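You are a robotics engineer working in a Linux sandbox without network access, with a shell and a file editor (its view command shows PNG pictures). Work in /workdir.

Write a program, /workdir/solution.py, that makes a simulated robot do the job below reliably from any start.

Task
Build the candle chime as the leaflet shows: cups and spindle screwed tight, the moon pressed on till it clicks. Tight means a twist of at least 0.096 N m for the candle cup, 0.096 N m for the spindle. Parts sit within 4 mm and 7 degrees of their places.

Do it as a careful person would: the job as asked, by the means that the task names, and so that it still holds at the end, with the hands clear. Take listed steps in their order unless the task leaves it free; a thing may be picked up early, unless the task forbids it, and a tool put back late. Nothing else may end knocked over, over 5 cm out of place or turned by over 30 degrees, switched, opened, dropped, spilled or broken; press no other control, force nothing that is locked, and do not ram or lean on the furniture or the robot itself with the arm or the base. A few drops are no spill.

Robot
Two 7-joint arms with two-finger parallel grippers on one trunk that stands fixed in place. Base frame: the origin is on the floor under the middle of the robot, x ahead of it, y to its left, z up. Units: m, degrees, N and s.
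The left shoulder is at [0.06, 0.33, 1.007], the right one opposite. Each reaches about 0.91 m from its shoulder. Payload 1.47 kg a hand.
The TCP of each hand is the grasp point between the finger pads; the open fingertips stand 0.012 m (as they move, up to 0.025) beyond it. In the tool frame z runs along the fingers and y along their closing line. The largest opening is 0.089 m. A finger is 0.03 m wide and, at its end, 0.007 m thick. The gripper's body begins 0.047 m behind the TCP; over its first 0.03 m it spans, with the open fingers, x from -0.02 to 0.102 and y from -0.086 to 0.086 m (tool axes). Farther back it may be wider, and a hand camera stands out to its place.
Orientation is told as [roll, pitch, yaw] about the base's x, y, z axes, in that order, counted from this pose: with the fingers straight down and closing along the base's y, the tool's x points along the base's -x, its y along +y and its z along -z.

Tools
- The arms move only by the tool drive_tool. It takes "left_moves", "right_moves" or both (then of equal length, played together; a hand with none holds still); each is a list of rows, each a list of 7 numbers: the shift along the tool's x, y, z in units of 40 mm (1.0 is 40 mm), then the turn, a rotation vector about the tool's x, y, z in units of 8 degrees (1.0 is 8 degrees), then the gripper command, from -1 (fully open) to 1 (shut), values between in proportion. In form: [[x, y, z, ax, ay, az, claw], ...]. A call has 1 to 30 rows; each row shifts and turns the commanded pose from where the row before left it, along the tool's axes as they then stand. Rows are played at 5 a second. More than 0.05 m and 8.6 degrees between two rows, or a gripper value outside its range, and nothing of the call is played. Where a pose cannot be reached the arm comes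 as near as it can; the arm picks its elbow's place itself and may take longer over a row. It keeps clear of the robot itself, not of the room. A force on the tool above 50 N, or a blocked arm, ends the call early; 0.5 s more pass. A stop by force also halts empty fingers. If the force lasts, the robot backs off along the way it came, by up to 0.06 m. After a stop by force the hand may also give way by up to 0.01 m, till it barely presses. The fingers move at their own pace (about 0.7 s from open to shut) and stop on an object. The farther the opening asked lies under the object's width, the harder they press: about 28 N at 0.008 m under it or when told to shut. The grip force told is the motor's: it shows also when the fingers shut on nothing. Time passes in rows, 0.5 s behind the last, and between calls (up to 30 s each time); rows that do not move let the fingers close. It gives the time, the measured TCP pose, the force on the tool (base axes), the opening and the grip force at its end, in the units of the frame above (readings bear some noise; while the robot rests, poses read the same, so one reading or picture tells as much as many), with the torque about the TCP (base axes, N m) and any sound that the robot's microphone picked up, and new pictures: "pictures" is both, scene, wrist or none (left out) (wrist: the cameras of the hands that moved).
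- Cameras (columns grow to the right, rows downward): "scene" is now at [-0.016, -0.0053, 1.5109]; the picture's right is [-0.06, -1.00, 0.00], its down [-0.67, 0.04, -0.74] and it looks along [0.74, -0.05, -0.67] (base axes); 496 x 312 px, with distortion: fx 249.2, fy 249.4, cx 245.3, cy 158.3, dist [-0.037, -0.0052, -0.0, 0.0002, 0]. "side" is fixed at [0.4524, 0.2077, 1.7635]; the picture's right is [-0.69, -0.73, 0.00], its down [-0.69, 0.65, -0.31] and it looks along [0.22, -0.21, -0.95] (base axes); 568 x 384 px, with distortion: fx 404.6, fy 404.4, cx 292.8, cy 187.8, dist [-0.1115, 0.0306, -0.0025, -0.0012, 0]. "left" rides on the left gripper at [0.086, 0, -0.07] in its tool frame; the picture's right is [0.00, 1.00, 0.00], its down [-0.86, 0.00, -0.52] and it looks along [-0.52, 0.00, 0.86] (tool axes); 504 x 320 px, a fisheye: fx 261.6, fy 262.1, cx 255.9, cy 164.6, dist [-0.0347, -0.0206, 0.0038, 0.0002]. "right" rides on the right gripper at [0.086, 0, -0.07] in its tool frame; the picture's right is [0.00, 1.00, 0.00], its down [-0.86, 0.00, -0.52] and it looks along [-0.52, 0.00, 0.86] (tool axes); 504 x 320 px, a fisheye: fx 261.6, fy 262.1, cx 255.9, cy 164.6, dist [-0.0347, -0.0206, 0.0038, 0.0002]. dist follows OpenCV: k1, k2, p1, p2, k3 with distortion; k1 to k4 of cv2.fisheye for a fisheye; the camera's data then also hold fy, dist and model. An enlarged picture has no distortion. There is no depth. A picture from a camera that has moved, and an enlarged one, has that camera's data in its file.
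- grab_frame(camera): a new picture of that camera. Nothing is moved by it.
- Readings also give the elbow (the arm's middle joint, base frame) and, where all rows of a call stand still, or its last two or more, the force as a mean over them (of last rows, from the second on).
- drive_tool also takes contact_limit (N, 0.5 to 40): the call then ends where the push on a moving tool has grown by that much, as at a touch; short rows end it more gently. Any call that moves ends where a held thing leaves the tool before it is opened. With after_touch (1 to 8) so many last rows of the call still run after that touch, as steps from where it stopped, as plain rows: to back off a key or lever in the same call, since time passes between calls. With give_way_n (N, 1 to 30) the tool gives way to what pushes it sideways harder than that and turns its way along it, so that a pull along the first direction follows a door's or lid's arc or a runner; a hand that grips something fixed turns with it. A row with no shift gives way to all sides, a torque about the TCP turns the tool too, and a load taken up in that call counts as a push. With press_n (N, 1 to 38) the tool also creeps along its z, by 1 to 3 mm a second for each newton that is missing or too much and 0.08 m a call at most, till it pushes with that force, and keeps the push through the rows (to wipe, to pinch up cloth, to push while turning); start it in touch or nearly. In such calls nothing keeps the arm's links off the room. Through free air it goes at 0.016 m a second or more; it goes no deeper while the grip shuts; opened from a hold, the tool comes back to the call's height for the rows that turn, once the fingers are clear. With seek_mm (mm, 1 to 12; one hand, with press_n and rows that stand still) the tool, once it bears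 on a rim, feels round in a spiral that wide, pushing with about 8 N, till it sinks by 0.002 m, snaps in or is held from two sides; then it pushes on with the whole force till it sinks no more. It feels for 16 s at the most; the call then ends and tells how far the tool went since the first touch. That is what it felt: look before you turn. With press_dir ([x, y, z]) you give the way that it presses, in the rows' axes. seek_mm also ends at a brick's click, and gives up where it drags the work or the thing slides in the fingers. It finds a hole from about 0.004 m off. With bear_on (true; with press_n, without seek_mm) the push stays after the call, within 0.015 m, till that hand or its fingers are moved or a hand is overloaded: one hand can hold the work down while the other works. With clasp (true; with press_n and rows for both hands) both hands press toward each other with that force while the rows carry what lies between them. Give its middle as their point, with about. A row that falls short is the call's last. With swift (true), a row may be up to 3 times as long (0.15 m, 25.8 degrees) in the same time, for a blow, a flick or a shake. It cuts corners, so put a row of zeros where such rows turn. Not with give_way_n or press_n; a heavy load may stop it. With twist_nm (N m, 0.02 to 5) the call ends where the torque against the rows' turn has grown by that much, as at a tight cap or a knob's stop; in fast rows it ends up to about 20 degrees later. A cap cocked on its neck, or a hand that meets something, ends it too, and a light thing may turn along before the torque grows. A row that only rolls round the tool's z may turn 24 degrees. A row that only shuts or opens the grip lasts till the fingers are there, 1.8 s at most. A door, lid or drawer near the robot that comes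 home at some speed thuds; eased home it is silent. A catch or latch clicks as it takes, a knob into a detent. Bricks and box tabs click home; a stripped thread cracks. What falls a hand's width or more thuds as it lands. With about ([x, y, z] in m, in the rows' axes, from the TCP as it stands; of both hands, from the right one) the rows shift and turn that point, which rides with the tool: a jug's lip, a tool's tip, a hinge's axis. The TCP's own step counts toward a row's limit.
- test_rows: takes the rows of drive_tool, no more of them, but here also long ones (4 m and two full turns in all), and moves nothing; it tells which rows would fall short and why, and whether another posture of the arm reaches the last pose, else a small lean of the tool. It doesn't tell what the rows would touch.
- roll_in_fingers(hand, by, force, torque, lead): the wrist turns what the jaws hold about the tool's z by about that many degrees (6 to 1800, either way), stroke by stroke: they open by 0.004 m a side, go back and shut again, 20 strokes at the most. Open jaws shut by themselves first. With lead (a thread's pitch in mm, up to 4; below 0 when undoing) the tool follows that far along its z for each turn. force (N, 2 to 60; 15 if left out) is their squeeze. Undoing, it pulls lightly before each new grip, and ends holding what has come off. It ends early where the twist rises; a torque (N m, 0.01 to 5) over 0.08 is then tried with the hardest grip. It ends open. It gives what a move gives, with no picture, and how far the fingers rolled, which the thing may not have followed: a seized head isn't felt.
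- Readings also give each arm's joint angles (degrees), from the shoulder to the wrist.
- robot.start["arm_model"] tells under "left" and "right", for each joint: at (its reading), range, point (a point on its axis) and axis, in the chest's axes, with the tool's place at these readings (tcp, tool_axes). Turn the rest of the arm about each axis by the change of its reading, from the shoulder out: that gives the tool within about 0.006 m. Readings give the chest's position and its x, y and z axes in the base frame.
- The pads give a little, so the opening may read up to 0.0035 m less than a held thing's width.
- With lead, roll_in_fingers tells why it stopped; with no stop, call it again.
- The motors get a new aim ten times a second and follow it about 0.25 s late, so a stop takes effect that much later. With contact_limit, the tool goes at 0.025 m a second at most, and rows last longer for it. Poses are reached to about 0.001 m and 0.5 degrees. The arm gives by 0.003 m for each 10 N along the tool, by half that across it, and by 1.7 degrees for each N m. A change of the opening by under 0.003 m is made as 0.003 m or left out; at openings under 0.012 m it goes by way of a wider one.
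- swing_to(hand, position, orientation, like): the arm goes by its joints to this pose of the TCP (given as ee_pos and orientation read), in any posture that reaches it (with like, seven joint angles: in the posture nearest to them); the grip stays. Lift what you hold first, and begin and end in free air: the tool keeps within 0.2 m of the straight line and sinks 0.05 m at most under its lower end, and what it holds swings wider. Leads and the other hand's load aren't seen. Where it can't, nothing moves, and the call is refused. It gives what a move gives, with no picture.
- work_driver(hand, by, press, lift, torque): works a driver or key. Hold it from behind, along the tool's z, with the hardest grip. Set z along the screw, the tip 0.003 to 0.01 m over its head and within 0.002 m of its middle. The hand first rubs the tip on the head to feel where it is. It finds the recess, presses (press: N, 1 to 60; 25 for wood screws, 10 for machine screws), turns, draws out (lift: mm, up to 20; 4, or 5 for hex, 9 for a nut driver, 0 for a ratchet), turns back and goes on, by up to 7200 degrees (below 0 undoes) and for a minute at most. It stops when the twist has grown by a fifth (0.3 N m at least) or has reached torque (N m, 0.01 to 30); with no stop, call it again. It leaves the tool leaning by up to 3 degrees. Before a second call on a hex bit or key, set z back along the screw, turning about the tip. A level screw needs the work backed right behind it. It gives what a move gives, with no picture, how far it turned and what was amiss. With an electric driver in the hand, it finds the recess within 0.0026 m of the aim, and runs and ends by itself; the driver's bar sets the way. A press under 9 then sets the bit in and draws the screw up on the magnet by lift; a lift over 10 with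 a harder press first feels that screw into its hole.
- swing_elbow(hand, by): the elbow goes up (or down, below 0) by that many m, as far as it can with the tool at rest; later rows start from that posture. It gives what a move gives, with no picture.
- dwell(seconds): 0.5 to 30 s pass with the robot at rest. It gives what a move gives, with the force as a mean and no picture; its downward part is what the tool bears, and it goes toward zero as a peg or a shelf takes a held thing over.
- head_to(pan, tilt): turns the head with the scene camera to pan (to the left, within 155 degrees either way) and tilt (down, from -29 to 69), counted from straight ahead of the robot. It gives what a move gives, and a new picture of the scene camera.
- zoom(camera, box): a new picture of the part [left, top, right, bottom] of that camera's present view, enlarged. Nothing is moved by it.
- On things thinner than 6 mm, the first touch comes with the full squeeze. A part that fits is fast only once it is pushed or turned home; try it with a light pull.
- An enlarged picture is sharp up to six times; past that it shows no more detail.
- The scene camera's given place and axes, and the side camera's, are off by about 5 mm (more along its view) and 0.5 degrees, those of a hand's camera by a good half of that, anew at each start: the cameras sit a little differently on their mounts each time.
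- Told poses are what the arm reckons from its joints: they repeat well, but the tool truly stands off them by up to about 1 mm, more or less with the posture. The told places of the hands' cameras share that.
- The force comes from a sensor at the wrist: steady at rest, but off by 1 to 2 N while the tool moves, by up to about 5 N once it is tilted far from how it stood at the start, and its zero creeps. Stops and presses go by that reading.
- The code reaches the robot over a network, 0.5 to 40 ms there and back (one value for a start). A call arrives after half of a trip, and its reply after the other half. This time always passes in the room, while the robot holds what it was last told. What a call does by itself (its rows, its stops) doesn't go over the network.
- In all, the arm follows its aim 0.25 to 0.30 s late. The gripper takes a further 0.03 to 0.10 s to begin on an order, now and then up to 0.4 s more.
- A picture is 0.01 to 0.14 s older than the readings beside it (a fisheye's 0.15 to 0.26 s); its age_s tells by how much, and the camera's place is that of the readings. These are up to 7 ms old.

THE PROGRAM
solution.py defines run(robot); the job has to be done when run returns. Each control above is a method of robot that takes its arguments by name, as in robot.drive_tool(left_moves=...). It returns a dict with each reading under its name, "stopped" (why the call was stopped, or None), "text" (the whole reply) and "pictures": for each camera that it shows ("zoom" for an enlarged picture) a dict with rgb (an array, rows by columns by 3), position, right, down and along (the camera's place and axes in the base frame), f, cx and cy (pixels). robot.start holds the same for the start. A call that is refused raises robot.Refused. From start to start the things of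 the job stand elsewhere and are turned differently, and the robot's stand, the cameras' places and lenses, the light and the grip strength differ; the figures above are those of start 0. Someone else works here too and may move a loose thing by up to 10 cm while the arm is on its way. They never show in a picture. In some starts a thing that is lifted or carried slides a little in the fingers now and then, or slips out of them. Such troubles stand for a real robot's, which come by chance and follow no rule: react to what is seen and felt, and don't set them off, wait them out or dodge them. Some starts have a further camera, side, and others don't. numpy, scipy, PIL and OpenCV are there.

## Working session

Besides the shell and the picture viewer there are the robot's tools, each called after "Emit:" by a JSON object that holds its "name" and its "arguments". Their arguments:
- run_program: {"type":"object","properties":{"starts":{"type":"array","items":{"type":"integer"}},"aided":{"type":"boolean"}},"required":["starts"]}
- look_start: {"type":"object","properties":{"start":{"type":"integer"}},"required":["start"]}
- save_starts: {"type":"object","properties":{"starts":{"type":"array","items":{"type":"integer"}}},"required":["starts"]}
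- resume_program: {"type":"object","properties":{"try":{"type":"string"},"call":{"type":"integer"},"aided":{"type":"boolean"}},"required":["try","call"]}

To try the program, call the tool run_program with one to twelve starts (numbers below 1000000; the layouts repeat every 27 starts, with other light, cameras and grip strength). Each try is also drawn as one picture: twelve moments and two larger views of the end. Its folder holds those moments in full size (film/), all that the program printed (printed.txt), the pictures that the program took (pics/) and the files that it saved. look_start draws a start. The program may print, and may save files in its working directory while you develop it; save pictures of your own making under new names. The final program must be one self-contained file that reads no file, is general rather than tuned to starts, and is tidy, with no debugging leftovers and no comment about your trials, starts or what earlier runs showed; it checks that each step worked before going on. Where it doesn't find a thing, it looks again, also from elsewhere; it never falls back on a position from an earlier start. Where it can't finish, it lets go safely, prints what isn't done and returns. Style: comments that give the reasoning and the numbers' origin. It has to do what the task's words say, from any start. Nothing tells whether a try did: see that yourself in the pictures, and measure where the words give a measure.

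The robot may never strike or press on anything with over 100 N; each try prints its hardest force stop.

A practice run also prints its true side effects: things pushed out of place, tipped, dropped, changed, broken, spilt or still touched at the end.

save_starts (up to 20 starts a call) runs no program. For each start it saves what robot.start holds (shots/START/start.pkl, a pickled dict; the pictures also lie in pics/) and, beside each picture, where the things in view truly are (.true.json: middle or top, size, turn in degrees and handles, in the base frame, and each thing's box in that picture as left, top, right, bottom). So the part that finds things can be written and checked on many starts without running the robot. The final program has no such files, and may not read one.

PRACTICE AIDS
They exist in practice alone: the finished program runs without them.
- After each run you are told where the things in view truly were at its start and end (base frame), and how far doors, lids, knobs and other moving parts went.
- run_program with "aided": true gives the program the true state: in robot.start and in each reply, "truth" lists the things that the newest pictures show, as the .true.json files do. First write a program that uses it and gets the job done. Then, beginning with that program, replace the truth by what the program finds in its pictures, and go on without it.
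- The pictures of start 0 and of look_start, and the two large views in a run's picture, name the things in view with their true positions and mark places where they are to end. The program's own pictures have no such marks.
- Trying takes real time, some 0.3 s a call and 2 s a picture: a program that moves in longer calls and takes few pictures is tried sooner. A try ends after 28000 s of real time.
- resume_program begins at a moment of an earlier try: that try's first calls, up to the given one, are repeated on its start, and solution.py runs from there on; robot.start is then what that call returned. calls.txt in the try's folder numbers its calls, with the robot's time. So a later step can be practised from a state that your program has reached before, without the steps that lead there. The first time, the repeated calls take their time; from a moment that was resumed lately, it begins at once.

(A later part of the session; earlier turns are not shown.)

```bash
cd /workdir; sed -n 1,290p src/g_job.py
```

```text
# ----------------------------------------------------------------------- job

TRIES = 5               # of each step
GIVE = 0.15 * MM        # how far the arm gives sideways for each newton
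TIGHT = 0.16            # N m: the 0.096 that is asked, and three times the torque reading's noise
SNUG = 0.09             # N m: well over that noise, and what the fingers can still give on a thin shaft
PITCH = 1 * MM
PRESSES = (12, 18, 24, 30, 36)      # N: a push fit takes from 6 to 30


class Seat(Thing):
    """A part as it sits on its parent; the place is given in the parent's frame (mm)."""

    def __init__(self, kind, parent, x=0, y=0, z=0, turned_by=0):
        self.parent, self.place, self.tried = parent, move(x * MM, y * MM, z * MM) @ turn(z=turned_by), False
        super().__init__(kind, [*parent.links, Link(self.place)])

    @property
    def home(self):
        return self.parent.pose @ self.place

    @property
    def height(self):
        """How far it is short of home."""
        return (inverse(self.home) @ self.pose)[2, 3]

    @property
    def spun(self):
        return bearing((inverse(self.home) @ self.pose)[:3, 0])

    def set(self, height, spun=0):
        self.links[-1].nominal, self.links[-1].correction = self.place @ move(z=height) @ turn(z=spun), np.zeros(6)


class Job(World):

    # ---- looking

    def picture(self, arm, thing, margin=0.01):
        return self.shoot(arm, around(thing.middle, thing.mesh.radius + margin))

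    def look_at(self, arm, thing, down=35, margin=0.01):
        """A close picture of the thing, from so many degrees off straight down."""
        def wish(T, eye):
            sight = eye - thing.middle
            return ((angle(sight, UP) - down) / 15) ** 2 + 15 * abs(length(sight) - 2.2 * thing.mesh.radius)

        space = self.space([thing.middle], arm)
        self.travel(arm, self.viewpoint(arm, thing.middle, space, wish, near=thing.mesh.radius + 3 * MM))
        return self.picture(arm, thing, margin)

    def besides(self, *things):
        return [other for other in self.things if other not in things]

    def stack(self, top):
        """A built part, all that it stands on, and what stands on it."""
        return [self.base, *(seat for seat in self.built if seat.links[-1] in top.links or seat.parent is top)]

    def recognise(self, thing, views):
        """From afar, a part can be mistaken for itself lying another way: tries all ways again on close pictures."""
        others, spots = self.besides(thing), self.spots(0.003)
        locate(thing, views, slack(thing, 4), others)
        rival = seek(thing.kind, views, spots[length((spots - thing.middle)[:, :2]) < 0.025], others, enough=1)
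        was = likeness(thing.kind, thing.pose[None], views, around=others)[0]
        note(self.robot, 'recognise', thing.kind.name, round(was, 2), thing.pose[:3, 2], *((round(rival.score, 2), rival.pose[:3, 2]) if rival else ()))
        if rival and likeness(thing.kind, rival.pose[None], views, around=others)[0] > 1.2 * was:
            thing.links = rival.links
        self.refind(thing, views)

    def refind(self, thing, views):
        """Corrects a loose thing's pose by close pictures."""
        share = pinpoint(thing, views, self.besides(thing))
        note(self.robot, 'refind', thing.kind.name, round(share, 2), thing.middle / MM, 'tilt', round(angle(thing.pose[:3, 2], UP), 1), 'yaw', round(bearing(thing.pose[:3, 0])), views=views, things=[thing])
        if share < SEEN:
            self.loose.remove(thing)
            self.refuted.append(thing)
            raise Trouble(f"the {thing.kind.name} is no longer where it was seen")

    def find_load(self, arm, views):
        """Finds how the part truly sits between the fingers, and gives the leeways of that."""
        load = arm.load
        load.links[0] = next(view for view in views if arm.camera.mount in view.links).links[0]
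        free_to_spin = bool(load.kind.period) and not arm.plan.grip.flat and not arm.plan.grip.at
        # The pads hold it in their middle and along their plane; it can slide and turn in that plane.
        for mm, degrees in ((3, 8), (15, 30)):
            slips = {load.links[1]: leeway((mm, 0.3, mm), (1, degrees, 1)), load.links[2]: leeway(0, (0, 0, 4 * free_to_spin))}
            blur = scan(load, views, slips, self.things)
            share = adjust([load], views, slips, 1.5 * blur, self.things)[0][0]
            if free_to_spin:
                scan_spin(load, views, min(45, load.kind.period / 2), self.things)
            if share > 0.5:
                break
        return slips

    def measure(self, top, views, holder=None):
        """Corrects the poses of a built part and its stack, and of the holder's load, by close pictures.

        The first view's hand counts as standing where it is told, so that the result is good for that hand's moves.
        """
        stack, held = self.stack(top) if top else [], [holder.load] if holder else []
        leeways = {seat.links[-1]: leeway((side, side, 0.5), (tilt, tilt, spun))
                   for seat in stack[1:] for side, tilt, spun in [seat.kind.play]}
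        leeways[self.base.links[0]] = leeway((2, 2, 0.5), (0.1, 0.1, 1))
        leeways.update({view.links[0]: 1.5 * POSE_ERROR for view in views[1:]})
        leeways.update(self.find_load(holder, views) if holder else {})
        for searched in (False, True):
            shares, counts = np.transpose(adjust(stack + held, views, leeways, 8, self.besides(*stack)))
            share = np.average(shares[:len(stack)], weights=counts[:len(stack)] + 1e-9) if stack else 1
            if share > 0.5 or searched:
                break
            # The base may have been pushed, and the column may lean by its 2.3 degrees of play.
            ranges = {seat.links[-1]: leeway(0, (2.5, 2.5, 0)) for seat in stack if seat.kind is COLUMN}
            scan(stack[counts[:len(stack)].argmax()], views, {self.base.links[0]: leeway((3, 3, 0)), **ranges}, self.besides(*stack))
        self.base.links[0].accept()
        note(self.robot, 'measure', 'SEARCHED' * searched, {t.kind.name[:4]: (round(float(s), 2), int(n)) for t, s, n in zip(stack + held, shares, counts) if n}, 'base', self.base.pose[:3, 3] / MM, round(bearing(self.base.pose[:3, 0]), 1), *[('lean', (t.pose[:2, 2] / DEG).round(1)) for t in stack if t.kind is COLUMN], *[('held', (l.links[1].correction / leeway(1, 1)).round(1), round(float(bearing((l.links[1].nominal @ l.links[2].pose @ holder.plan.hold)[:3, 0])), 1)) for l in held], 'obs', [(v.links[0].correction[:3] / MM).round(1) for v in views[1:]], views=views, things=stack + held)
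        if share < SEEN:
            raise Trouble(f"the {top.kind.name} is no longer where it was seen")
        if held and shares[-1] < SEEN:
            raise Trouble(f"the {held[0].kind.name} is not seen between the fingers")

    def occupant(self, seat, views):
        """The part that the pictures show in the seat, home or part of the way; None if an empty seat fits them better."""
        self.measure(seat.parent, views)
        stack = [thing for thing in self.stack(seat.parent) if thing is not seat]
        best, most = None, evidence(stack, views, self.besides(seat, *stack))
        empty = most
        for height in (seat.height, *np.arange(0, seat.kind.depth + 4, 6) * MM):
            thing = Thing(seat.kind, [Link(seat.pose @ move(z=height - seat.height))])
            share = pinpoint(thing, views, self.besides(seat))
            weight = evidence([*stack, thing], views, self.besides(seat, *stack))
            if weight > most:
                best, most, kept = thing, weight, share
                if share > 0.6:
                    break
        off = inverse(seat.home) @ (best or seat).pose
        note(self.robot, 'check', seat.kind.name, best and round(kept, 2), 'evidence', round(most - empty), off[:3, 3] / MM, rotvec(off) / DEG, views=views, things=[best or seat])
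        return best

    @staticmethod
    def sits(thing, seat, short):
        """Whether the thing is in the seat, or at most so many mm short of it; within three quarters of the task's bounds."""
        if thing is None:
            return False
        off = inverse(seat.home) @ thing.pose
        x, y, z = (apply(off, thing.mesh.middle[None] * UP)[0] - thing.mesh.middle * UP) / MM
        return np.hypot(x, y) < 3 and -3 < z < short + 2 and angle(off[:3, 2], UP) < 5

    def inspect(self, seat):
        """The seat's occupant, seen from two new places."""
        return self.occupant(seat, [self.look_at(arm, seat, RANDOM.uniform(45, 75), 0.03) for arm in self.arms])

    def check(self, arm, seat, short):
        """The seat's occupant, seen from where the hands are; if it doesn't seem to sit there, from new places."""
        thing = self.occupant(seat, [self.picture(each, seat, 0.015) for each in (arm, self.other(arm))])
        return thing if self.sits(thing, seat, short) else self.inspect(seat)

    # ---- gripping

    def plan(self, thing, path_of, grips=None, arms=None, rival=None):
        ends = path_of(np.full((1, 3), 0.5))[0][0, [0, -1]]
        space = self.space(apply(ends, thing.mesh.middle[None])[:, 0], without=[thing])
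        plan = best_plan(arms or self.arms, thing, grips or thing.kind.grips, path_of, space, rival)
        note(self.robot, 'plan', thing.kind.name, plan=plan)
        return plan

    def plans_for(self, thing, seat):
        """One plan that takes the thing to the seat; else two, with a meeting in the air between them; else none."""
        direct = self.plan(thing, carrying(thing, seat))
        if direct and direct.cost < 4.5:
            return [direct]
        for grip, arm in itertools.product(thing.kind.grips, self.nearest_first(thing)):
            giver = self.plan(thing, lifting(thing), [grip], [arm])
            taker = giver and self.plan(thing, lowering(seat), arms=[self.other(arm)], rival=rival_of(giver))
            if taker and (direct is None or max(giver.cost, taker.cost) + 2 < direct.cost):
                middle = self.tray.pose[:3, 3]
                place = meeting([giver, taker], thing.kind, middle, self.space([middle + 0.2 * UP], without=[thing]))
                if place is not None:
                    giver.path, taker.path = np.r_[giver.path, place[None]], np.r_[place[None], taker.path]
                    return [giver, taker]
        return [direct] if direct else []

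    def nearest_first(self, thing):
        return sorted(self.arms, key=lambda arm: length(thing.middle - arm.shoulder))

    def make_way(self, arm, tools, opening):
        """Sends the other hand home if it is near where this one is to go."""
        other = self.other(arm)
        space = Space(None, filling(other.bodies(other.aim, other.width)), tools[:1, :3, 3])
        if space.clearance(arm, tools, opening).min() < 0.04:
            self.go_home(other)

    def stand_off(self, plan, thing):
        """Goes to where the open fingers point at the thing, and gives the hand's picture of it."""
        if not self.other(plan.arm).load:
            self.make_way(plan.arm, plan.tools, plan.opening)
        plan.arm.set_fingers(plan.opening)
        self.travel(plan.arm, thing.pose @ plan.hold @ move(z=-STAND_OFF))
        return self.picture(plan.arm, thing)

    def pick(self, thing, seat):
        """Picks the thing up for the seat, and gives the plans; none if there is no grip for that."""
        views = []
        if not thing.sunk:
            views.append(self.look_at(self.nearest_first(thing)[0], thing, margin=0.025))
            self.recognise(thing, views)
        for _ in range(3):
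            plans = self.plans_for(thing, seat)
            if not plans:
                return plans
            plan, arm = plans[0], plans[0].arm
            views.insert(0, self.stand_off(plan, thing))
            self.refind(thing, views)
            if length(thing.skin - apply(plan.path[0], thing.mesh.skin)).max() < 3 * MM:
                break
        # Should the grip fail, it is not known where the thing is.
        self.loose.remove(thing)
        arm.reach(plan, thing)
        arm.squeeze()
        arm.carry(thing.kind)
        arm.slide(pose(plan.path[2, :3, 3] - plan.path[0, :3, 3]) @ arm.aim, 6 * MM)
        return plans

    def hand_over(self, giver, taker):
        """Passes the part from one hand to the other."""
        load = giver.arm.load
        self.make_way(giver.arm, giver.tools, giver.opening)
        self.travel(giver.arm, giver.path[-1] @ giver.hold)
        load.links[0] = Link(giver.arm.told)
        self.measure(None, [self.stand_off(taker, load), self.picture(giver.arm, load)], giver.arm)
        self.measure(None, [self.stand_off(taker, load), self.picture(giver.arm, load)], giver.arm)
        taker.arm.reach(taker, load)
        taker.arm.squeeze()
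        giver.arm.withdraw()
        taker.arm.carry(load.kind)

    def nudge(self, thing):
        """Pushes a loose part along the ground, away from what keeps the hands off it."""
        space = self.space([thing.middle], without=[thing])
        (cost, start, end), arm = min(((plan_nudge(arm, thing, space), arm) for arm in self.arms), key=lambda each: each[0][0])
        note(self.robot, 'nudge', arm.name, round(cost, 1), start[:3, 3] / MM, end[:3, 3] / MM, start[:3, 2])
        if thing.sunk or cost >= FORBIDDEN:
            raise Trouble(f"no hand can get at the {thing.kind.name}")
        over = start @ move(z=-STAND_OFF)
        self.make_way(arm, np.array([start, end, over]), 0)
        arm.set_fingers(0)
        self.travel(arm, over, rest=0)
        self.loose.remove(thing)
        self.surveyed = False
        # The ground is felt for, since a thin part gives the fingertips only a millimetre or two to push on.
        arm.slide(start, 5 * MM, contact_limit=5)
        arm.slide(move(z=-HOVER) @ start, MM, contact_limit=2)
        if arm.told[2, 3] < start[2, 3] - HOVER / 4:
            arm.slide(move(z=1.5 * MM) @ arm.told, rest=1)
            arm.slide(move(z=arm.aim[2, 3] - end[2, 3]) @ end, 4 * MM, contact_limit=6)
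        arm.slide(arm.aim @ move(z=-STAND_OFF), 10 * MM)

    def fetch(self, seat):
        """Gets a part for the seat into a hand that can bring it there, and gives that hand's plan."""
        for _ in range(3):
            self.survey()
            # Out of a row the nearest comes first: the far seats are served first, and they need the most lean.
            things = sorted((thing for thing in self.loose if thing.kind is seat.kind),
                            key=lambda thing: thing.middle[0] if thing.sunk else length(thing.middle - seat.middle))
            if not things:
                raise Trouble(f"no {seat.kind.name} is to be seen")
            for thing in things:
                plans = self.pick(thing, seat)
                if len(plans) == 2:
                    self.hand_over(*plans)
                if plans:
                    return plans[-1]
            self.nudge(things[0])
        raise Trouble(f"no hand can get at a {seat.kind.name}")

    def set_down(self, arm):
        """Lays the load on a free place of the mat."""
        kind, hold, opening = arm.load.kind, inverse(arm.in_hand), arm.plan.opening
        ways = np.array([T for T, _ in rests(kind)][bool(kind.holder):])
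        self.go_home(self.other(arm))
        space = self.space([self.tray.pose[:3, 3]], arm)

        def part(rows):
            x, y, fall, yaw, way = rows.T
            return self.tray.pose @ move(x, y, fall) @ turn(z=yaw) @ ways[np.minimum(way, len(ways) - 1).astype(int)]

        def cost(rows, _):
            T = part(rows)
            room = np.min([space.room(point) for point in apply(T, kind.mesh.skin[::len(kind.mesh.skin) // 30]).swapaxes(0, 1)], 0)
```

```bash
cd /workdir; sed -n 290,560p src/g_job.py
```

```text
            room = np.min([space.room(point) for point in apply(T, kind.mesh.skin[::len(kind.mesh.skin) // 30]).swapaxes(0, 1)], 0)
            return (rows[:, 2] / (4 * MM) + np.floor(rows[:, 4]) + shortfall(room, 5 * MM, 35 * MM, 3)
                    + ease(arm, T @ hold, opening, space, 5 * MM))

        x, y = TRAY_HALF - 0.04
        goal = part(search(cost, (-x, -y, 0, -180, 0), (x, y, 0.08, 180, len(ways)), first=3000)[0][None])[0] @ hold
        self.travel(arm, move(z=2 * HOVER) @ goal, rest=0)
        arm.slide(move(z=-4 * MM) @ goal, 2 * MM, contact_limit=3)
        arm.withdraw()

    def free_hands(self):
        for arm in sorted(self.arms, key=lambda arm: bool(arm.load)):
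            if arm.load:
                self.set_down(arm)
            elif arm.plan:
                arm.withdraw()

    # ---- joining

    def watch(self, plan, target):
        """Puts the other hand's camera where it sees the target from the side, across the working camera's line of sight."""
        arm, other = plan.arm, self.other(plan.arm)
        tools = plan.tools[[-5, -3, -1]]    # over the seat, in it, and drawn back
        sight = unit((tools[0] @ arm.camera.pose)[:3, 3] - target)

        def wish(T, eye):
            return 3 * dot(unit(eye - target), sight) ** 2 + ((angle(eye - target, UP) - 62) / 18) ** 2 + 12 * length(eye - target)

        space = self.space([target], other, extra=[filling(arm.bodies(T, plan.opening)[:2]) for T in tools])
        self.travel(other, self.viewpoint(other, target, space, wish, near=0.022), rest=0)

    def insert(self, plan, seat):
        """Brings the held part over its seat, lines it up by both cameras, lowers it and lets go."""
        arm, kind = plan.arm, seat.kind
        end = inverse(seat.home) @ plan.path[-1]
        spun, last, mouth = bearing(end[:3, 0]), end[2, 3], kind.depth * MM
        joint = (seat.home @ move(z=mouth))[:3, 3]

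        def tool(height):
            return seat.home @ turn(z=spun) @ move(z=height) @ inverse(arm.in_hand)

        def height():
            return (inverse(seat.home) @ arm.told @ arm.in_hand)[2, 3]

        def measure():
            points = np.concatenate([around(joint, 0.03), apply(arm.told @ arm.in_hand, kind.mesh.skin[::10])])
            self.measure(seat.parent, [self.shoot(each, points) for each in (arm, self.other(arm))], arm)

        def lower():
            """Slowly where it meets its seat and where it gets home, since a stop comes 0.3 s late."""
            free, aside, stalls = arm.feel(joint)[0], np.zeros(3), 0
            bottom = last - 1.5 * MM * (last < (kind.short + 0.5) * MM)
            for goal, step in ((max(mouth - 5 * MM, bottom), MM), (last + 4 * MM, 3 * MM), (bottom, MM)):
                while height() > goal + MM and not arm.slide(pose(aside) @ tool(goal), step, contact_limit=3):
                    if height() < last + 1.5 * MM:
                        return True
                    # A chamfer pushes it toward the middle; the arm follows by as much as it has given.
                    force = arm.feel(joint)[0] - free
                    note(self.robot, 'stall', round(height() / MM, 1), force)
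                    aside, stalls = aside + force * GIVE * (1, 1, 0), stalls + 1
                    if stalls > 4:
                        return False
            return True

        self.watch(plan, joint + 5 * MM * UP)
        self.travel(arm, tool(mouth + HOVER))
        seat.tried = True
        seat.set(kind.short * MM, spun * (kind.period == 360))
        for _ in range(3):
            measure()
            arm.slide(tool(mouth + 3 * MM), 4 * MM, rest=SETTLE)
            measure()
            if lower():
                note(self.robot, 'seated', round(height() / MM, 1), round(last / MM, 1))
                return arm.withdraw()
            arm.slide(move(z=mouth + HOVER - height()) @ arm.aim, 3 * MM, rest=SETTLE)
        raise Trouble(f"the {kind.name} does not go into its seat")

    def fit(self, seat):
        """Fetches a part and puts it into the seat. After a slip it may have fallen in, wholly or in part."""
        kind = seat.kind
        thing = self.inspect(seat) if seat.tried else None
        if not self.sits(thing, seat, kind.short):
            if thing:
                thing.sunk = kind.depth
                self.loose.append(thing)
            plan = self.fetch(seat)
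            self.insert(plan, seat)
            thing = self.check(plan.arm, seat, kind.short)
            if not self.sits(thing, seat, kind.short):
                raise Trouble(f"the {kind.name} is not seen in its seat")
        if kind.play[2] > 5:    # it is free to spin
            seat.set(seat.height, wrap(bearing((inverse(seat.home) @ thing.pose)[:3, 0]), kind.period))
        self.built.append(seat)

    def grasp(self, seat, degrees, grips=None):
        """Puts a hand's fingers round a built part so that they can turn it that way; gives the hand and how far it can."""
        self.survey()
        plan = self.plan(seat, twisting(seat, degrees), grips)
        if plan is None:
            raise Trouble(f"no hand can turn the {seat.kind.name}")
        self.measure(seat, [self.stand_off(plan, seat)])
        plan.arm.reach(plan, seat)
        return plan.arm, bearing((inverse(plan.path[0]) @ plan.path[-1])[:3, 0])

    def screw(self, seat):
        """Screws the part down by its widest grip; a long thread first by whichever grip allows the longest strokes."""
        kind = seat.kind
        if seat.height > 4 * PITCH:
            self.strokes(seat, kind.grips, SNUG)[0].withdraw()
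        arm, tight = self.strokes(seat, kind.grips[:1], TIGHT)
        if tight and seat.parent is not self.base:
            # The twist has taken the column to the end of its play of about 7 degrees: back to the middle.
            arm.play([seat.pose @ turn(z=4) @ inverse(seat.pose) @ arm.aim], rest=1)
        arm.withdraw()
        thing = self.check(arm, seat, 0)
        if not (tight and self.sits(thing, seat, 0)):
            seat.set((inverse(seat.home) @ (thing or seat).pose)[2, 3])
            raise Trouble(f"the {kind.name} is not screwed home")

    def strokes(self, seat, grips, enough):
        """Turns the part clockwise, stroke by stroke, till the twist is enough; gives the hand and whether it got so."""
        arm, sweep = self.grasp(seat, -1000, grips)
        sweep, hold, axis = abs(sweep), arm.plan.hold, seat.pose[:3, 3]

        def turned():
            return -bearing((inverse(seat.pose) @ arm.aim @ inverse(hold))[:3, 0])

        def arc(end):
            """From where the tool is to that angle. It follows the thread, and presses on it by up to 1 N."""
            angles = np.linspace(turned(), end, int(abs(end - turned()) / ROW[1]) + 2)[1:]
            return seat.pose @ turn(z=-angles) @ move(z=-(PITCH / 360 + 0.3 * MM / sweep) * angles) @ hold

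        free = np.mean([arm.feel(axis)[1] for _ in range(2)], 0)
        for _ in range(int(360 * (seat.height / PITCH + 1.5) / sweep) + 1):
            arm.aim, twists = arm.told, []
            arm.squeeze(arc(sweep), twist_nm=SNUG)
            # Where the twist has stopped the stroke, it goes on in small steps, each felt at rest.
            for _ in range(int(sweep)):
                if turned() > sweep - 2:
                    break
                twists.append((arm.feel(axis, arc(turned() + 2.5))[1] - free)[2])
                note(self.robot, 'twist', round(turned()), round(twists[-1], 3))
                if twists[-1] > enough:
                    seat.set(0)
                    return arm, True
                if len(twists) >= 3 and max(twists[-3:]) < SNUG / 2:
                    arm.play(arc(sweep), twist_nm=SNUG)
                    twists = []
            note(self.robot, 'stroke', round(turned()), 'z', round((inverse(seat.home) @ arm.told @ inverse(hold))[2, 3] / MM, 1))
            seat.links[-1].nominal = seat.links[-1].nominal @ move(z=-np.clip(seat.height, 0, PITCH * sweep / 360))
            arm.set_fingers(arm.plan.opening, arc(0))
        return arm, False

    def align(self, seat, spun=0):
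        """Turns a part that is free to spin till it points as on the leaflet, to about half of the 7 degrees allowed."""
        self.measure(seat, [self.look_at(self.nearest_first(seat)[0], seat)])
        for _ in range(6):
            degrees = wrap(spun - seat.spun, seat.kind.period)
            if abs(degrees) < 3.5:
                return
            arm, sweep = self.grasp(seat, degrees)
            angles = np.linspace(0, sweep, int(abs(sweep) / 5) + 2)[1:]
            arm.squeeze(seat.pose @ turn(z=angles) @ arm.plan.hold, rest=1)
            seat.set(seat.height, bearing((inverse(seat.home) @ arm.told @ inverse(arm.plan.hold))[:3, 0]))
            arm.withdraw()
            self.measure(seat, [self.picture(arm, seat)])
        raise Trouble(f"the {seat.kind.name} does not turn into place")

    def press(self, seat):
        """Presses the moon down till it clicks, with the side of the shut fingers: that is level, so it pushes straight."""
        self.survey()
        space = self.space([seat.middle], without=[seat])
        top = np.ptp(seat.mesh.skin[:, 2])

        def tool(headings, height):
            return pose((seat.home @ move(z=top + height))[:3, 3] + 15 * MM * UP) @ tool_axes(headings, 90) @ move(z=-8 * MM)

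        # Across the crescent, lest its edge get between the fingers.
        headings = np.arange(-120, 120, 3.0)
        along = 4 * np.cos((headings - bearing(seat.pose[:3, 0])) * DEG) ** 8
        costs = np.array([ease(arm, tool(headings, 0), 0, space, 10 * MM) + along for arm in self.arms])
        if costs.min() >= FORBIDDEN:
            raise Trouble(f"no hand can press the {seat.kind.name}")
        arm, heading = self.arms[costs.min(1).argmin()], headings[costs.min(0).argmin()]
        # The shut fingers would hide it, so it is measured beforehand.
        self.measure(seat, [self.look_at(arm, seat, 60, 0.03)])
        over = tool(heading, seat.height + HOVER)
        self.make_way(arm, np.array([over, over @ move(z=-STAND_OFF)]), 0)
        arm.set_fingers(0)
        self.travel(arm, over, rest=0)
        if arm.slide(tool(heading, -3 * MM), 2 * MM, contact_limit=3):
            arm.slide(over, 5 * MM)
            raise Trouble(f"the fingers do not meet the {seat.kind.name}")
        note(self.robot, 'touch', arm.told[:3, 3] / MM, (arm.told[2, 3] - tool(heading, 0)[2, 3]) / MM)
        for force in PRESSES:
            arm.play(rest=12, press_n=force, press_dir=[-1, 0, 0])
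            note(self.robot, 'press', force, arm.told[:3, 3] / MM, arm.read('force'), [l for l in arm.reading['text'].split('\n') if not l.startswith(('truth', 'left_', 'right_', 'chest', 'head p'))], [k for k in arm.reading if not k.startswith(('left_', 'right_'))])
            clicked = "click" in arm.reading["text"]
            if clicked:
                break
        # Straight up and well clear, since a drag on the moon would leave the column leaning.
        arm.aim = arm.told
        arm.slide(move(z=2 * HOVER) @ arm.aim, 3 * MM, rest=1)
        if clicked:
            seat.set(0, seat.spun)
        if not (self.sits(self.inspect(seat), seat, 0) and clicked):
            raise Trouble(f"the {seat.kind.name} does not click")

    def straighten(self, top, column):
        """Stands the column upright by the topmost part: once pushed to the end of its play, it stays leaning."""
        whole = Thing(None, self.base.links, Mesh(box(10, 10, 0, 280)))
        for _ in range(3):
            self.measure(top, [self.look_at(arm, whole, 60) for arm in self.arms])
            off = (self.base.pose - top.pose)[:3, 3] * (1, 1, 0)
            note(self.robot, 'straighten', off / MM)
            if length(off) < 3 * MM:
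                return
            arm, _ = self.grasp(top, 1)
            arm.squeeze(line(arm.aim, pose((self.base.pose - top.pose)[:3, 3] * (1, 1, 0)) @ arm.aim, MM), rest=2)
            arm.withdraw()
            column.set(0, column.spun)
        raise Trouble("the column stays leaning")

    # ---- the whole

    def prepare(self):
        for arm in self.arms:
            arm.slide(move(z=max(0, arm.home[2, 3] - arm.aim[2, 3])) @ arm.aim)
            arm.swing_home()
        self.calibrate()
        self.survey()

    def steps(self):
        """The leaflet's steps in its order. Heights are those of each seat over its parent's underside."""
        cups = [Seat(CUP, self.base, x, y, 8) for x, y in STUDS]
        column = Seat(COLUMN, self.base, z=8)
        bar, spindle = Seat(BAR, column, z=119.6, turned_by=90), Seat(SPINDLE, column, z=124.1)
        # The carrier first points an arm at the robot: turned as on the leaflet, its far eye is out of reach.
        carrier, moon = Seat(CARRIER, spindle, z=72, turned_by=-150), Seat(MOON, spindle, z=110, turned_by=90)
        strikers = [Seat(STRIKER, carrier, 78 * np.cos(eye * DEG), 78 * np.sin(eye * DEG), -53) for eye in EYES]
        return [*((step, cup) for cup in cups for step in (self.fit, self.screw)),
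                (self.fit, column), (self.fit, bar), (self.fit, spindle), (self.screw, spindle),
                *((self.fit, Seat(CANDLE, cup, z=13)) for cup in cups),
                *((self.fit, Seat(BELL, bar, x, z=6.8)) for x in (-52, 52)),
                (self.fit, carrier), *((self.fit, striker) for striker in strikers),
                (self.align, carrier, 60), *((self.align, striker) for striker in strikers),
                (self.fit, Seat(VANE, spindle, z=88)),
                (self.fit, moon), (self.align, moon), (self.press, moon), (self.straighten, moon, column)]

    def persist(self, step, *arguments):
        """Does the step; after trouble, frees the hands, looks at the table anew and does it again."""
        for tries in range(1, TRIES + 1):
            try:
                self.free_hands()
                return step(*arguments)
            except (Trouble, self.robot.Refused) as trouble:
                self.surveyed = False
                note(self.robot, 'TROUBLE', trouble)
                if tries == TRIES:
                    raise
                print(f"{trouble}: trying again")
```

```bash
cd /workdir; for s in 3 4 13; do echo "=== $s"; grep -n "^## touch\|^## press" runs/024_start$s/log.txt | cut -c1-420 | head -14; done
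```

```text
=== 3
1470:## touch [ 684.   -41.1 1052.4] 3.5383058023008562
1472:## press 12 [ 685.6  -41.2 1051.8] [-0.9  3.4 11.8] ['t: 2541.2', "left joints allow a turn about the tool's z of: [320.0, -40.0]"] ['stopped', 'text', 't', "left joints allow a turn about the tool's z of", 'chest position', 'chest axes', 'head pan, tilt', 'truth', 'pictures']
1474:## press 18 [ 685.7  -41.  1050.6] [-1.3  3.  18.1] ['t: 2544.1', "left joints allow a turn about the tool's z of: [320.0, -40.0]", 'heard: snap'] ['stopped', 'text', 't', "left joints allow a turn about the tool's z of", 'chest position', 'chest axes', 'head pan, tilt', 'heard', 'truth', 'pictures']
1476:## press 24 [ 686.5  -40.5 1050.4] [-1.5  3.1 23.5] ['t: 2547.1', "left joints allow a turn about the tool's z of: [320.0, -40.0]"] ['stopped', 'text', 't', "left joints allow a turn about the tool's z of", 'chest position', 'chest axes', 'head pan, tilt', 'truth', 'pictures']
1478:## press 30 [ 687.3  -41.3 1050.2] [-1.5  3.1 30.7] ['t: 2550.0', "left joints allow a turn about the tool's z of: [320.0, -40.0]"] ['stopped', 'text', 't', "left joints allow a turn about the tool's z of", 'chest position', 'chest axes', 'head pan, tilt', 'truth', 'pictures']
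1480:## press 36 [ 689.3  -41.1 1050.9] [-1.   2.9 -0.5] ['t: 2553.5', "left joints allow a turn about the tool's z of: [320.0, -40.0]", 'stops so far: 1', 'stopped in row 12 (left hand): the arm was blocked; the commanded pose is now the measured one'] ['stopped', 'text', 't', "left joints allow a turn about the tool's z of", 'chest position', 'chest axes', 'head pan, tilt', 'stops so far', 'stopped in row 12 (left 
1510:## touch [ 683.2  -41.3 1051.1] 2.9347186629768984
1512:## press 12 [ 684.3  -41.7 1050.8] [-0.7  3.  11.8] ['t: 2607.7', "left joints allow a turn about the tool's z of: [320.0, -40.0]", 'stops so far: 1'] ['stopped', 'text', 't', "left joints allow a turn about the tool's z of", 'chest position', 'chest axes', 'head pan, tilt', 'stops so far', 'truth', 'pictures']
1514:## press 18 [ 686.1  -41.7 1050.6] [-0.7  2.9 17.9] ['t: 2610.7', "left joints allow a turn about the tool's z of: [320.0, -40.0]", 'stops so far: 1'] ['stopped', 'text', 't', "left joints allow a turn about the tool's z of", 'chest position', 'chest axes', 'head pan, tilt', 'stops so far', 'truth', 'pictures']
1516:## press 24 [ 686.8  -41.1 1050.5] [-1.2  2.9 23.6] ['t: 2613.6', "left joints allow a turn about the tool's z of: [320.0, -40.0]", 'stops so far: 1'] ['stopped', 'text', 't', "left joints allow a turn about the tool's z of", 'chest position', 'chest axes', 'head pan, tilt', 'stops so far', 'truth', 'pictures']
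1518:## press 30 [ 687.2  -41.9 1050.1] [-1.2  2.9 29.6] ['t: 2616.6', "left joints allow a turn about the tool's z of: [320.0, -40.0]", 'stops so far: 1'] ['stopped', 'text', 't', "left joints allow a turn about the tool's z of", 'chest position', 'chest axes', 'head pan, tilt', 'stops so far', 'truth', 'pictures']
1520:## press 36 [ 689.5  -41.4 1050.8] [-0.8  2.9 -0.3] ['t: 2620.0', "left joints allow a turn about the tool's z of: [320.0, -40.0]", 'stops so far: 2', 'stopped in row 12 (left hand): the arm was blocked; the commanded pose is now the measured one'] ['stopped', 'text', 't', "left joints allow a turn about the tool's z of", 'chest position', 'chest axes', 'head pan, tilt', 'stops so far', 'stopped in row 12 (left 
1551:## touch [ 683.1  -41.3 1051.2] 3.6372556121311295
1553:## press 12 [ 684.2  -42.1 1050.8] [-0.8  3.2 12.4] ['t: 2671.9', "left joints allow a turn about the tool's z of: [320.0, -40.0]", 'stops so far: 2'] ['stopped', 'text', 't', "left joints allow a turn about the tool's z of", 'chest position', 'chest axes', 'head pan, tilt', 'stops so far', 'truth', 'pictures']
=== 4
1336:## touch [ 682.6  -42.5 1052.5] 3.883990401148507
1338:## press 12 [ 683.6  -42.  1052.1] [ 1.9 -0.2 12.1] ['t: 2215.9', "left joints allow a turn about the tool's z of: [320.0, -30.0]"] ['stopped', 'text', 't', "left joints allow a turn about the tool's z of", 'chest position', 'chest axes', 'head pan, tilt', 'truth', 'pictures']
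1340:## press 18 [ 684.8  -41.9 1050.9] [ 1.9  0.  17.7] ['t: 2218.8', "left joints allow a turn about the tool's z of: [320.0, -30.0]", 'heard: snap'] ['stopped', 'text', 't', "left joints allow a turn about the tool's z of", 'chest position', 'chest axes', 'head pan, tilt', 'heard', 'truth', 'pictures']
1342:## press 24 [ 685.4  -41.9 1050.6] [ 1.8  0.2 24.1] ['t: 2221.8', "left joints allow a turn about the tool's z of: [330.0, -30.0]"] ['stopped', 'text', 't', "left joints allow a turn about the tool's z of", 'chest position', 'chest axes', 'head pan, tilt', 'truth', 'pictures']
1344:## press 30 [ 686.9  -41.  1050.5] [ 1.7  0.1 30.3] ['t: 2224.8', "left joints allow a turn about the tool's z of: [330.0, -30.0]"] ['stopped', 'text', 't', "left joints allow a turn about the tool's z of", 'chest position', 'chest axes', 'head pan, tilt', 'truth', 'pictures']
1346:## press 36 [ 687.4  -41.1 1050.3] [ 1.8  0.2 35.7] ['t: 2227.7', "left joints allow a turn about the tool's z of: [330.0, -30.0]"] ['stopped', 'text', 't', "left joints allow a turn about the tool's z of", 'chest position', 'chest axes', 'head pan, tilt', 'truth', 'pictures']
1377:## touch [ 683.6  -43.7 1051.5] 3.624690077651538
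1379:## press 12 [ 683.9  -42.7 1050.8] [ 1.8  0.1 11.9] ['t: 2278.1', "left joints allow a turn about the tool's z of: [320.0, -30.0]"] ['stopped', 'text', 't', "left joints allow a turn about the tool's z of", 'chest position', 'chest axes', 'head pan, tilt', 'truth', 'pictures']
1381:## press 18 [ 685.5  -43.1 1050.7] [ 1.5  0.2 17.8] ['t: 2281.1', "left joints allow a turn about the tool's z of: [320.0, -30.0]"] ['stopped', 'text', 't', "left joints allow a turn about the tool's z of", 'chest position', 'chest axes', 'head pan, tilt', 'truth', 'pictures']
1383:## press 24 [ 685.5  -43.4 1050.6] [ 1.7  0.3 23.8] ['t: 2284.1', "left joints allow a turn about the tool's z of: [320.0, -30.0]"] ['stopped', 'text', 't', "left joints allow a turn about the tool's z of", 'chest position', 'chest axes', 'head pan, tilt', 'truth', 'pictures']
1385:## press 30 [ 687.2  -43.1 1050.4] [ 1.9  0.2 30. ] ['t: 2287.0', "left joints allow a turn about the tool's z of: [330.0, -30.0]"] ['stopped', 'text', 't', "left joints allow a turn about the tool's z of", 'chest position', 'chest axes', 'head pan, tilt', 'truth', 'pictures']
1387:## press 36 [ 688.1  -43.3 1050.2] [ 2.1  0.3 35.7] ['t: 2290.0', "left joints allow a turn about the tool's z of: [330.0, -30.0]"] ['stopped', 'text', 't', "left joints allow a turn about the tool's z of", 'chest position', 'chest axes', 'head pan, tilt', 'truth', 'pictures']
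1420:## touch [ 683.6  -43.6 1051.2] 3.367307039928047
1422:## press 12 [ 684.6  -43.5 1050.9] [ 2.  -0.2 12.2] ['t: 2341.9', "left joints allow a turn about the tool's z of: [320.0, -30.0]"] ['stopped', 'text', 't', "left joints allow a turn about the tool's z of", 'chest position', 'chest axes', 'head pan, tilt', 'truth', 'pictures']
=== 13
1147:## touch [ 684.6 -139.6 1053.2] 4.2777490791665596
1149:## press 12 [ 685.7 -139.1 1052.6] [-1.4 -1.4 11.5] ['t: 1986.9', "left joints allow a turn about the tool's z of: [310.0, -40.0]"] ['stopped', 'text', 't', "left joints allow a turn about the tool's z of", 'chest position', 'chest axes', 'head pan, tilt', 'truth', 'pictures']
1151:## press 18 [ 685.7 -139.4 1051.3] [-1.3 -1.5 17.9] ['t: 1989.9', "left joints allow a turn about the tool's z of: [310.0, -40.0]", 'heard: snap'] ['stopped', 'text', 't', "left joints allow a turn about the tool's z of", 'chest position', 'chest axes', 'head pan, tilt', 'heard', 'truth', 'pictures']
1153:## press 24 [ 687.1 -139.5 1051.4] [-1.5 -1.4 24.3] ['t: 1992.8', "left joints allow a turn about the tool's z of: [310.0, -40.0]"] ['stopped', 'text', 't', "left joints allow a turn about the tool's z of", 'chest position', 'chest axes', 'head pan, tilt', 'truth', 'pictures']
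1155:## press 30 [ 687.6 -138.6 1051.2] [-1.5 -1.4 29.8] ['t: 1995.8', "left joints allow a turn about the tool's z of: [310.0, -40.0]"] ['stopped', 'text', 't', "left joints allow a turn about the tool's z of", 'chest position', 'chest axes', 'head pan, tilt', 'truth', 'pictures']
1157:## press 36 [ 688.5 -138.9 1051. ] [-1.6 -1.2 36.2] ['t: 1998.8', "left joints allow a turn about the tool's z of: [310.0, -40.0]"] ['stopped', 'text', 't', "left joints allow a turn about the tool's z of", 'chest position', 'chest axes', 'head pan, tilt', 'truth', 'pictures']
1190:## touch [ 684.9 -140.1 1051.9] 3.7231981188219354
1192:## press 12 [ 685.6 -140.3 1051.7] [-1.3 -1.5 11.9] ['t: 2053.5', "left joints allow a turn about the tool's z of: [310.0, -40.0]"] ['stopped', 'text', 't', "left joints allow a turn about the tool's z of", 'chest position', 'chest axes', 'head pan, tilt', 'truth', 'pictures']
1194:## press 18 [ 686.1 -140.2 1051.5] [-1.3 -1.6 17.4] ['t: 2056.5', "left joints allow a turn about the tool's z of: [310.0, -40.0]"] ['stopped', 'text', 't', "left joints allow a turn about the tool's z of", 'chest position', 'chest axes', 'head pan, tilt', 'truth', 'pictures']
1196:## press 24 [ 686.9 -140.1 1051.6] [-1.4 -1.5 23.9] ['t: 2059.5', "left joints allow a turn about the tool's z of: [310.0, -40.0]"] ['stopped', 'text', 't', "left joints allow a turn about the tool's z of", 'chest position', 'chest axes', 'head pan, tilt', 'truth', 'pictures']
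1198:## press 30 [ 687.7 -139.4 1051.2] [-1.3 -1.6 30.1] ['t: 2062.5', "left joints allow a turn about the tool's z of: [310.0, -40.0]"] ['stopped', 'text', 't', "left joints allow a turn about the tool's z of", 'chest position', 'chest axes', 'head pan, tilt', 'truth', 'pictures']
1200:## press 36 [ 689.6 -139.3 1051.6] [-1.4 -1.5  5.3] ['t: 2066.0', "left joints allow a turn about the tool's z of: [310.0, -40.0]", 'stops so far: 1', 'stopped in row 12 (left hand): the arm was blocked; the commanded pose is now the measured one'] ['stopped', 'text', 't', "left joints allow a turn about the tool's z of", 'chest position', 'chest axes', 'head pan, tilt', 'stops so far', 'stopped in row 12 (left 
1231:## touch [ 684.8 -137.7 1052. ] 4.2843307098126004
1233:## press 12 [ 685.  -138.  1051.6] [-1.1 -1.6 12.6] ['t: 2116.4', "left joints allow a turn about the tool's z of: [310.0, -40.0]", 'stops so far: 1'] ['stopped', 'text', 't', "left joints allow a turn about the tool's z of", 'chest position', 'chest axes', 'head pan, tilt', 'stops so far', 'truth', 'pictures']
```

```bash
cd /workdir; grep -h -o "heard: [a-z ,]*" runs/02*/log.txt | sort | uniq -c; grep -n "heard" runs/024_start*/log.txt | cut -c1-260 | grep -v "## press"; for s in 3 4 12 13; do echo "=== $s"; grep "^## TROUBLE\|^## ====\|^## nudge\|^## no way" runs/024_start$s/log.txt | cut -c4-110 | sed 's/======== //' | tr '\n' ';' | sed 's/ wall [0-9]*//g'; echo; done
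```

```text
      7 heard: snap
runs/024_start13/log.txt:1150:803 t 1989.9 l 12 {'press_n': 18, 'press_dir': [-1, 0, 0]} p [0.6857, -0.1394, 1.0513] F [-1.35, -1.45, 16.55] T [0.0, 0.16, 0.18] w 0.0 j [72, 45, -39, 80, -99, 39, 135]  heard: snap
runs/024_start3/log.txt:1473:1056 t 2544.1 l 12 {'press_n': 18, 'press_dir': [-1, 0, 0]} p [0.6857, -0.041, 1.0506] F [-1.18, 3.02, 16.66] T [0.05, -0.59, -0.43] w 0.0 j [35, 28, 8, 100, -124, 59, 137]  heard: snap
runs/024_start4/log.txt:1339:948 t 2218.8 l 12 {'press_n': 18, 'press_dir': [-1, 0, 0]} p [0.6848, -0.0419, 1.0509] F [1.89, -0.01, 16.63] T [0.01, 0.06, 0.02] w 0.0 j [78, 36, -47, 97, -109, 38, 146]  heard: snap
=== 3
fit cup t 60.0;screw cup t 122.4;fit cup t 243.2;screw cup t 291.8;fit cup t 399.6;screw cup t 435.1;fit cup t 526.3;screw cup t 564.2;fit column t 657.4;fit bell bar t 695.7;fit spindle t 770.0;screw spindle t 818.7;fit candle t 1050.7;TROUBLE the candle does not go into its seat;no way left 60 None;fit candle t 1274.5;no way left 60 None;no way left 120 None;no way left 120 None;no way left 240 None;TROUBLE the left hand finds no free way (None);fit candle t 1470.7;fit candle t 1508.3;fit bell t 1560.3;fit bell t 1629.6;fit star carrier t 1685.1;fit striker t 1732.8;fit striker t 1775.5;no way right 60 None;fit striker t 1824.6;align star carrier t 1869.5;align striker t 1905.1;align striker t 1944.7;align striker t 1950.5;fit vane wheel t 1983.9;fit moon t 2021.0;no way right 60 None;no way right 120 None;no way right 120 None;no way right 240 None;TROUBLE the right hand finds no free way (None);no way right 60 None;no way right 60 None;no way right 120 None;no way right 120 None;no way right 240 None;TROUBLE the right hand finds no free way (None);no way right 60 None;no way right 120 None;no way right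 120 None;no way right 240 None;TROUBLE the right hand finds no free way (None);align moon t 2514.0;press moon t 2522.2;TROUBLE the moon does not click;TROUBLE the moon does not click;TROUBLE the moon does not click;TROUBLE the moon does not click;TROUBLE the moon does not click;
=== 4
fit cup t 57.4;no way left 60 stopped in row 1 (right hand): the held thing left the tool; the commanded pose is now the m;TROUBLE the cup has left the fingers;screw cup t 179.2;fit cup t 313.6;screw cup t 351.8;TROUBLE the fingers shut to 28 mm instead of 21;fit cup t 536.2;screw cup t 581.5;fit cup t 673.1;screw cup t 711.8;fit column t 813.8;fit bell bar t 856.9;fit spindle t 931.6;screw spindle t 974.5;fit candle t 1216.2;fit candle t 1297.7;no way left 60 None;no way left 120 None;no way left 120 None;no way left 240 None;TROUBLE the left hand finds no free way (None);TROUBLE the candle does not go into its seat;fit candle t 1639.7;fit candle t 1673.2;fit bell t 1717.3;fit bell t 1767.8;fit star carrier t 1832.7;fit striker t 1876.0;fit striker t 1918.8;fit striker t 1963.0;align star carrier t 2005.3;align striker t 2025.5;align striker t 2029.2;align striker t 2032.9;fit vane wheel t 2035.7;fit moon t 2075.4;align moon t 2172.6;press moon t 2201.8;TROUBLE the moon does not click;no way left 60 None;TROUBLE the moon does not click;TROUBLE the moon does not click;no way left 60 None;TROUBLE the moon does not click;no way left 60 None;TROUBLE the moon does not click;
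=== 12
fit cup t 60.5;screw cup t 130.8;fit cup t 255.2;TROUBLE the cup does not go into its seat;TROUBLE the cup is no longer where it was seen;screw cup t 478.7;fit cup t 594.7;screw cup t 632.3;fit cup t 721.9;screw cup t 778.4;fit column t 884.7;fit bell bar t 930.8;fit spindle t 1031.4;screw spindle t 1074.7;fit candle t 1469.0;TROUBLE the cup is no longer where it was seen;no way left 60 None;TROUBLE the cup is no longer where it was seen;TROUBLE the cup is no longer where it was seen;TROUBLE the cup is no longer where it was seen;TROUBLE the cup is no longer where it was seen;
=== 13
fit cup t 60.0;screw cup t 126.6;fit cup t 243.8;screw cup t 283.8;fit cup t 385.8;screw cup t 464.9;fit cup t 599.8;screw cup t 645.3;fit column t 745.9;fit bell bar t 787.5;fit spindle t 856.4;screw spindle t 908.4;fit candle t 1128.2;fit candle t 1171.9;fit candle t 1218.1;no way right 60 None;fit candle t 1261.9;no way right 60 None;no way right 120 None;fit bell t 1315.8;fit bell t 1370.7;fit star carrier t 1418.6;fit striker t 1462.1;fit striker t 1502.8;fit striker t 1547.0;align star carrier t 1593.2;align striker t 1612.6;align striker t 1616.0;align striker t 1620.2;fit vane wheel t 1625.9;fit moon t 1670.4;nudge right 3.0 [ 727.64 -437.14  785.97] [ 634.88 -399.78  785.97] [ 0.06 -0.51 -0.86];nudge right 5.0 [ 701.38 -437.2   785.26] [ 612.53 -407.58  785.26] [ 0.23 -0.53 -0.82];align moon t 1939.3;press moon t 1969.3;no way left 60 None;TROUBLE the moon does not click;TROUBLE the moon does not click;no way left 60 None;TROUBLE the moon does not click;no way left 60 None;TROUBLE the moon does not click;TROUBLE the moon does not click;
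```

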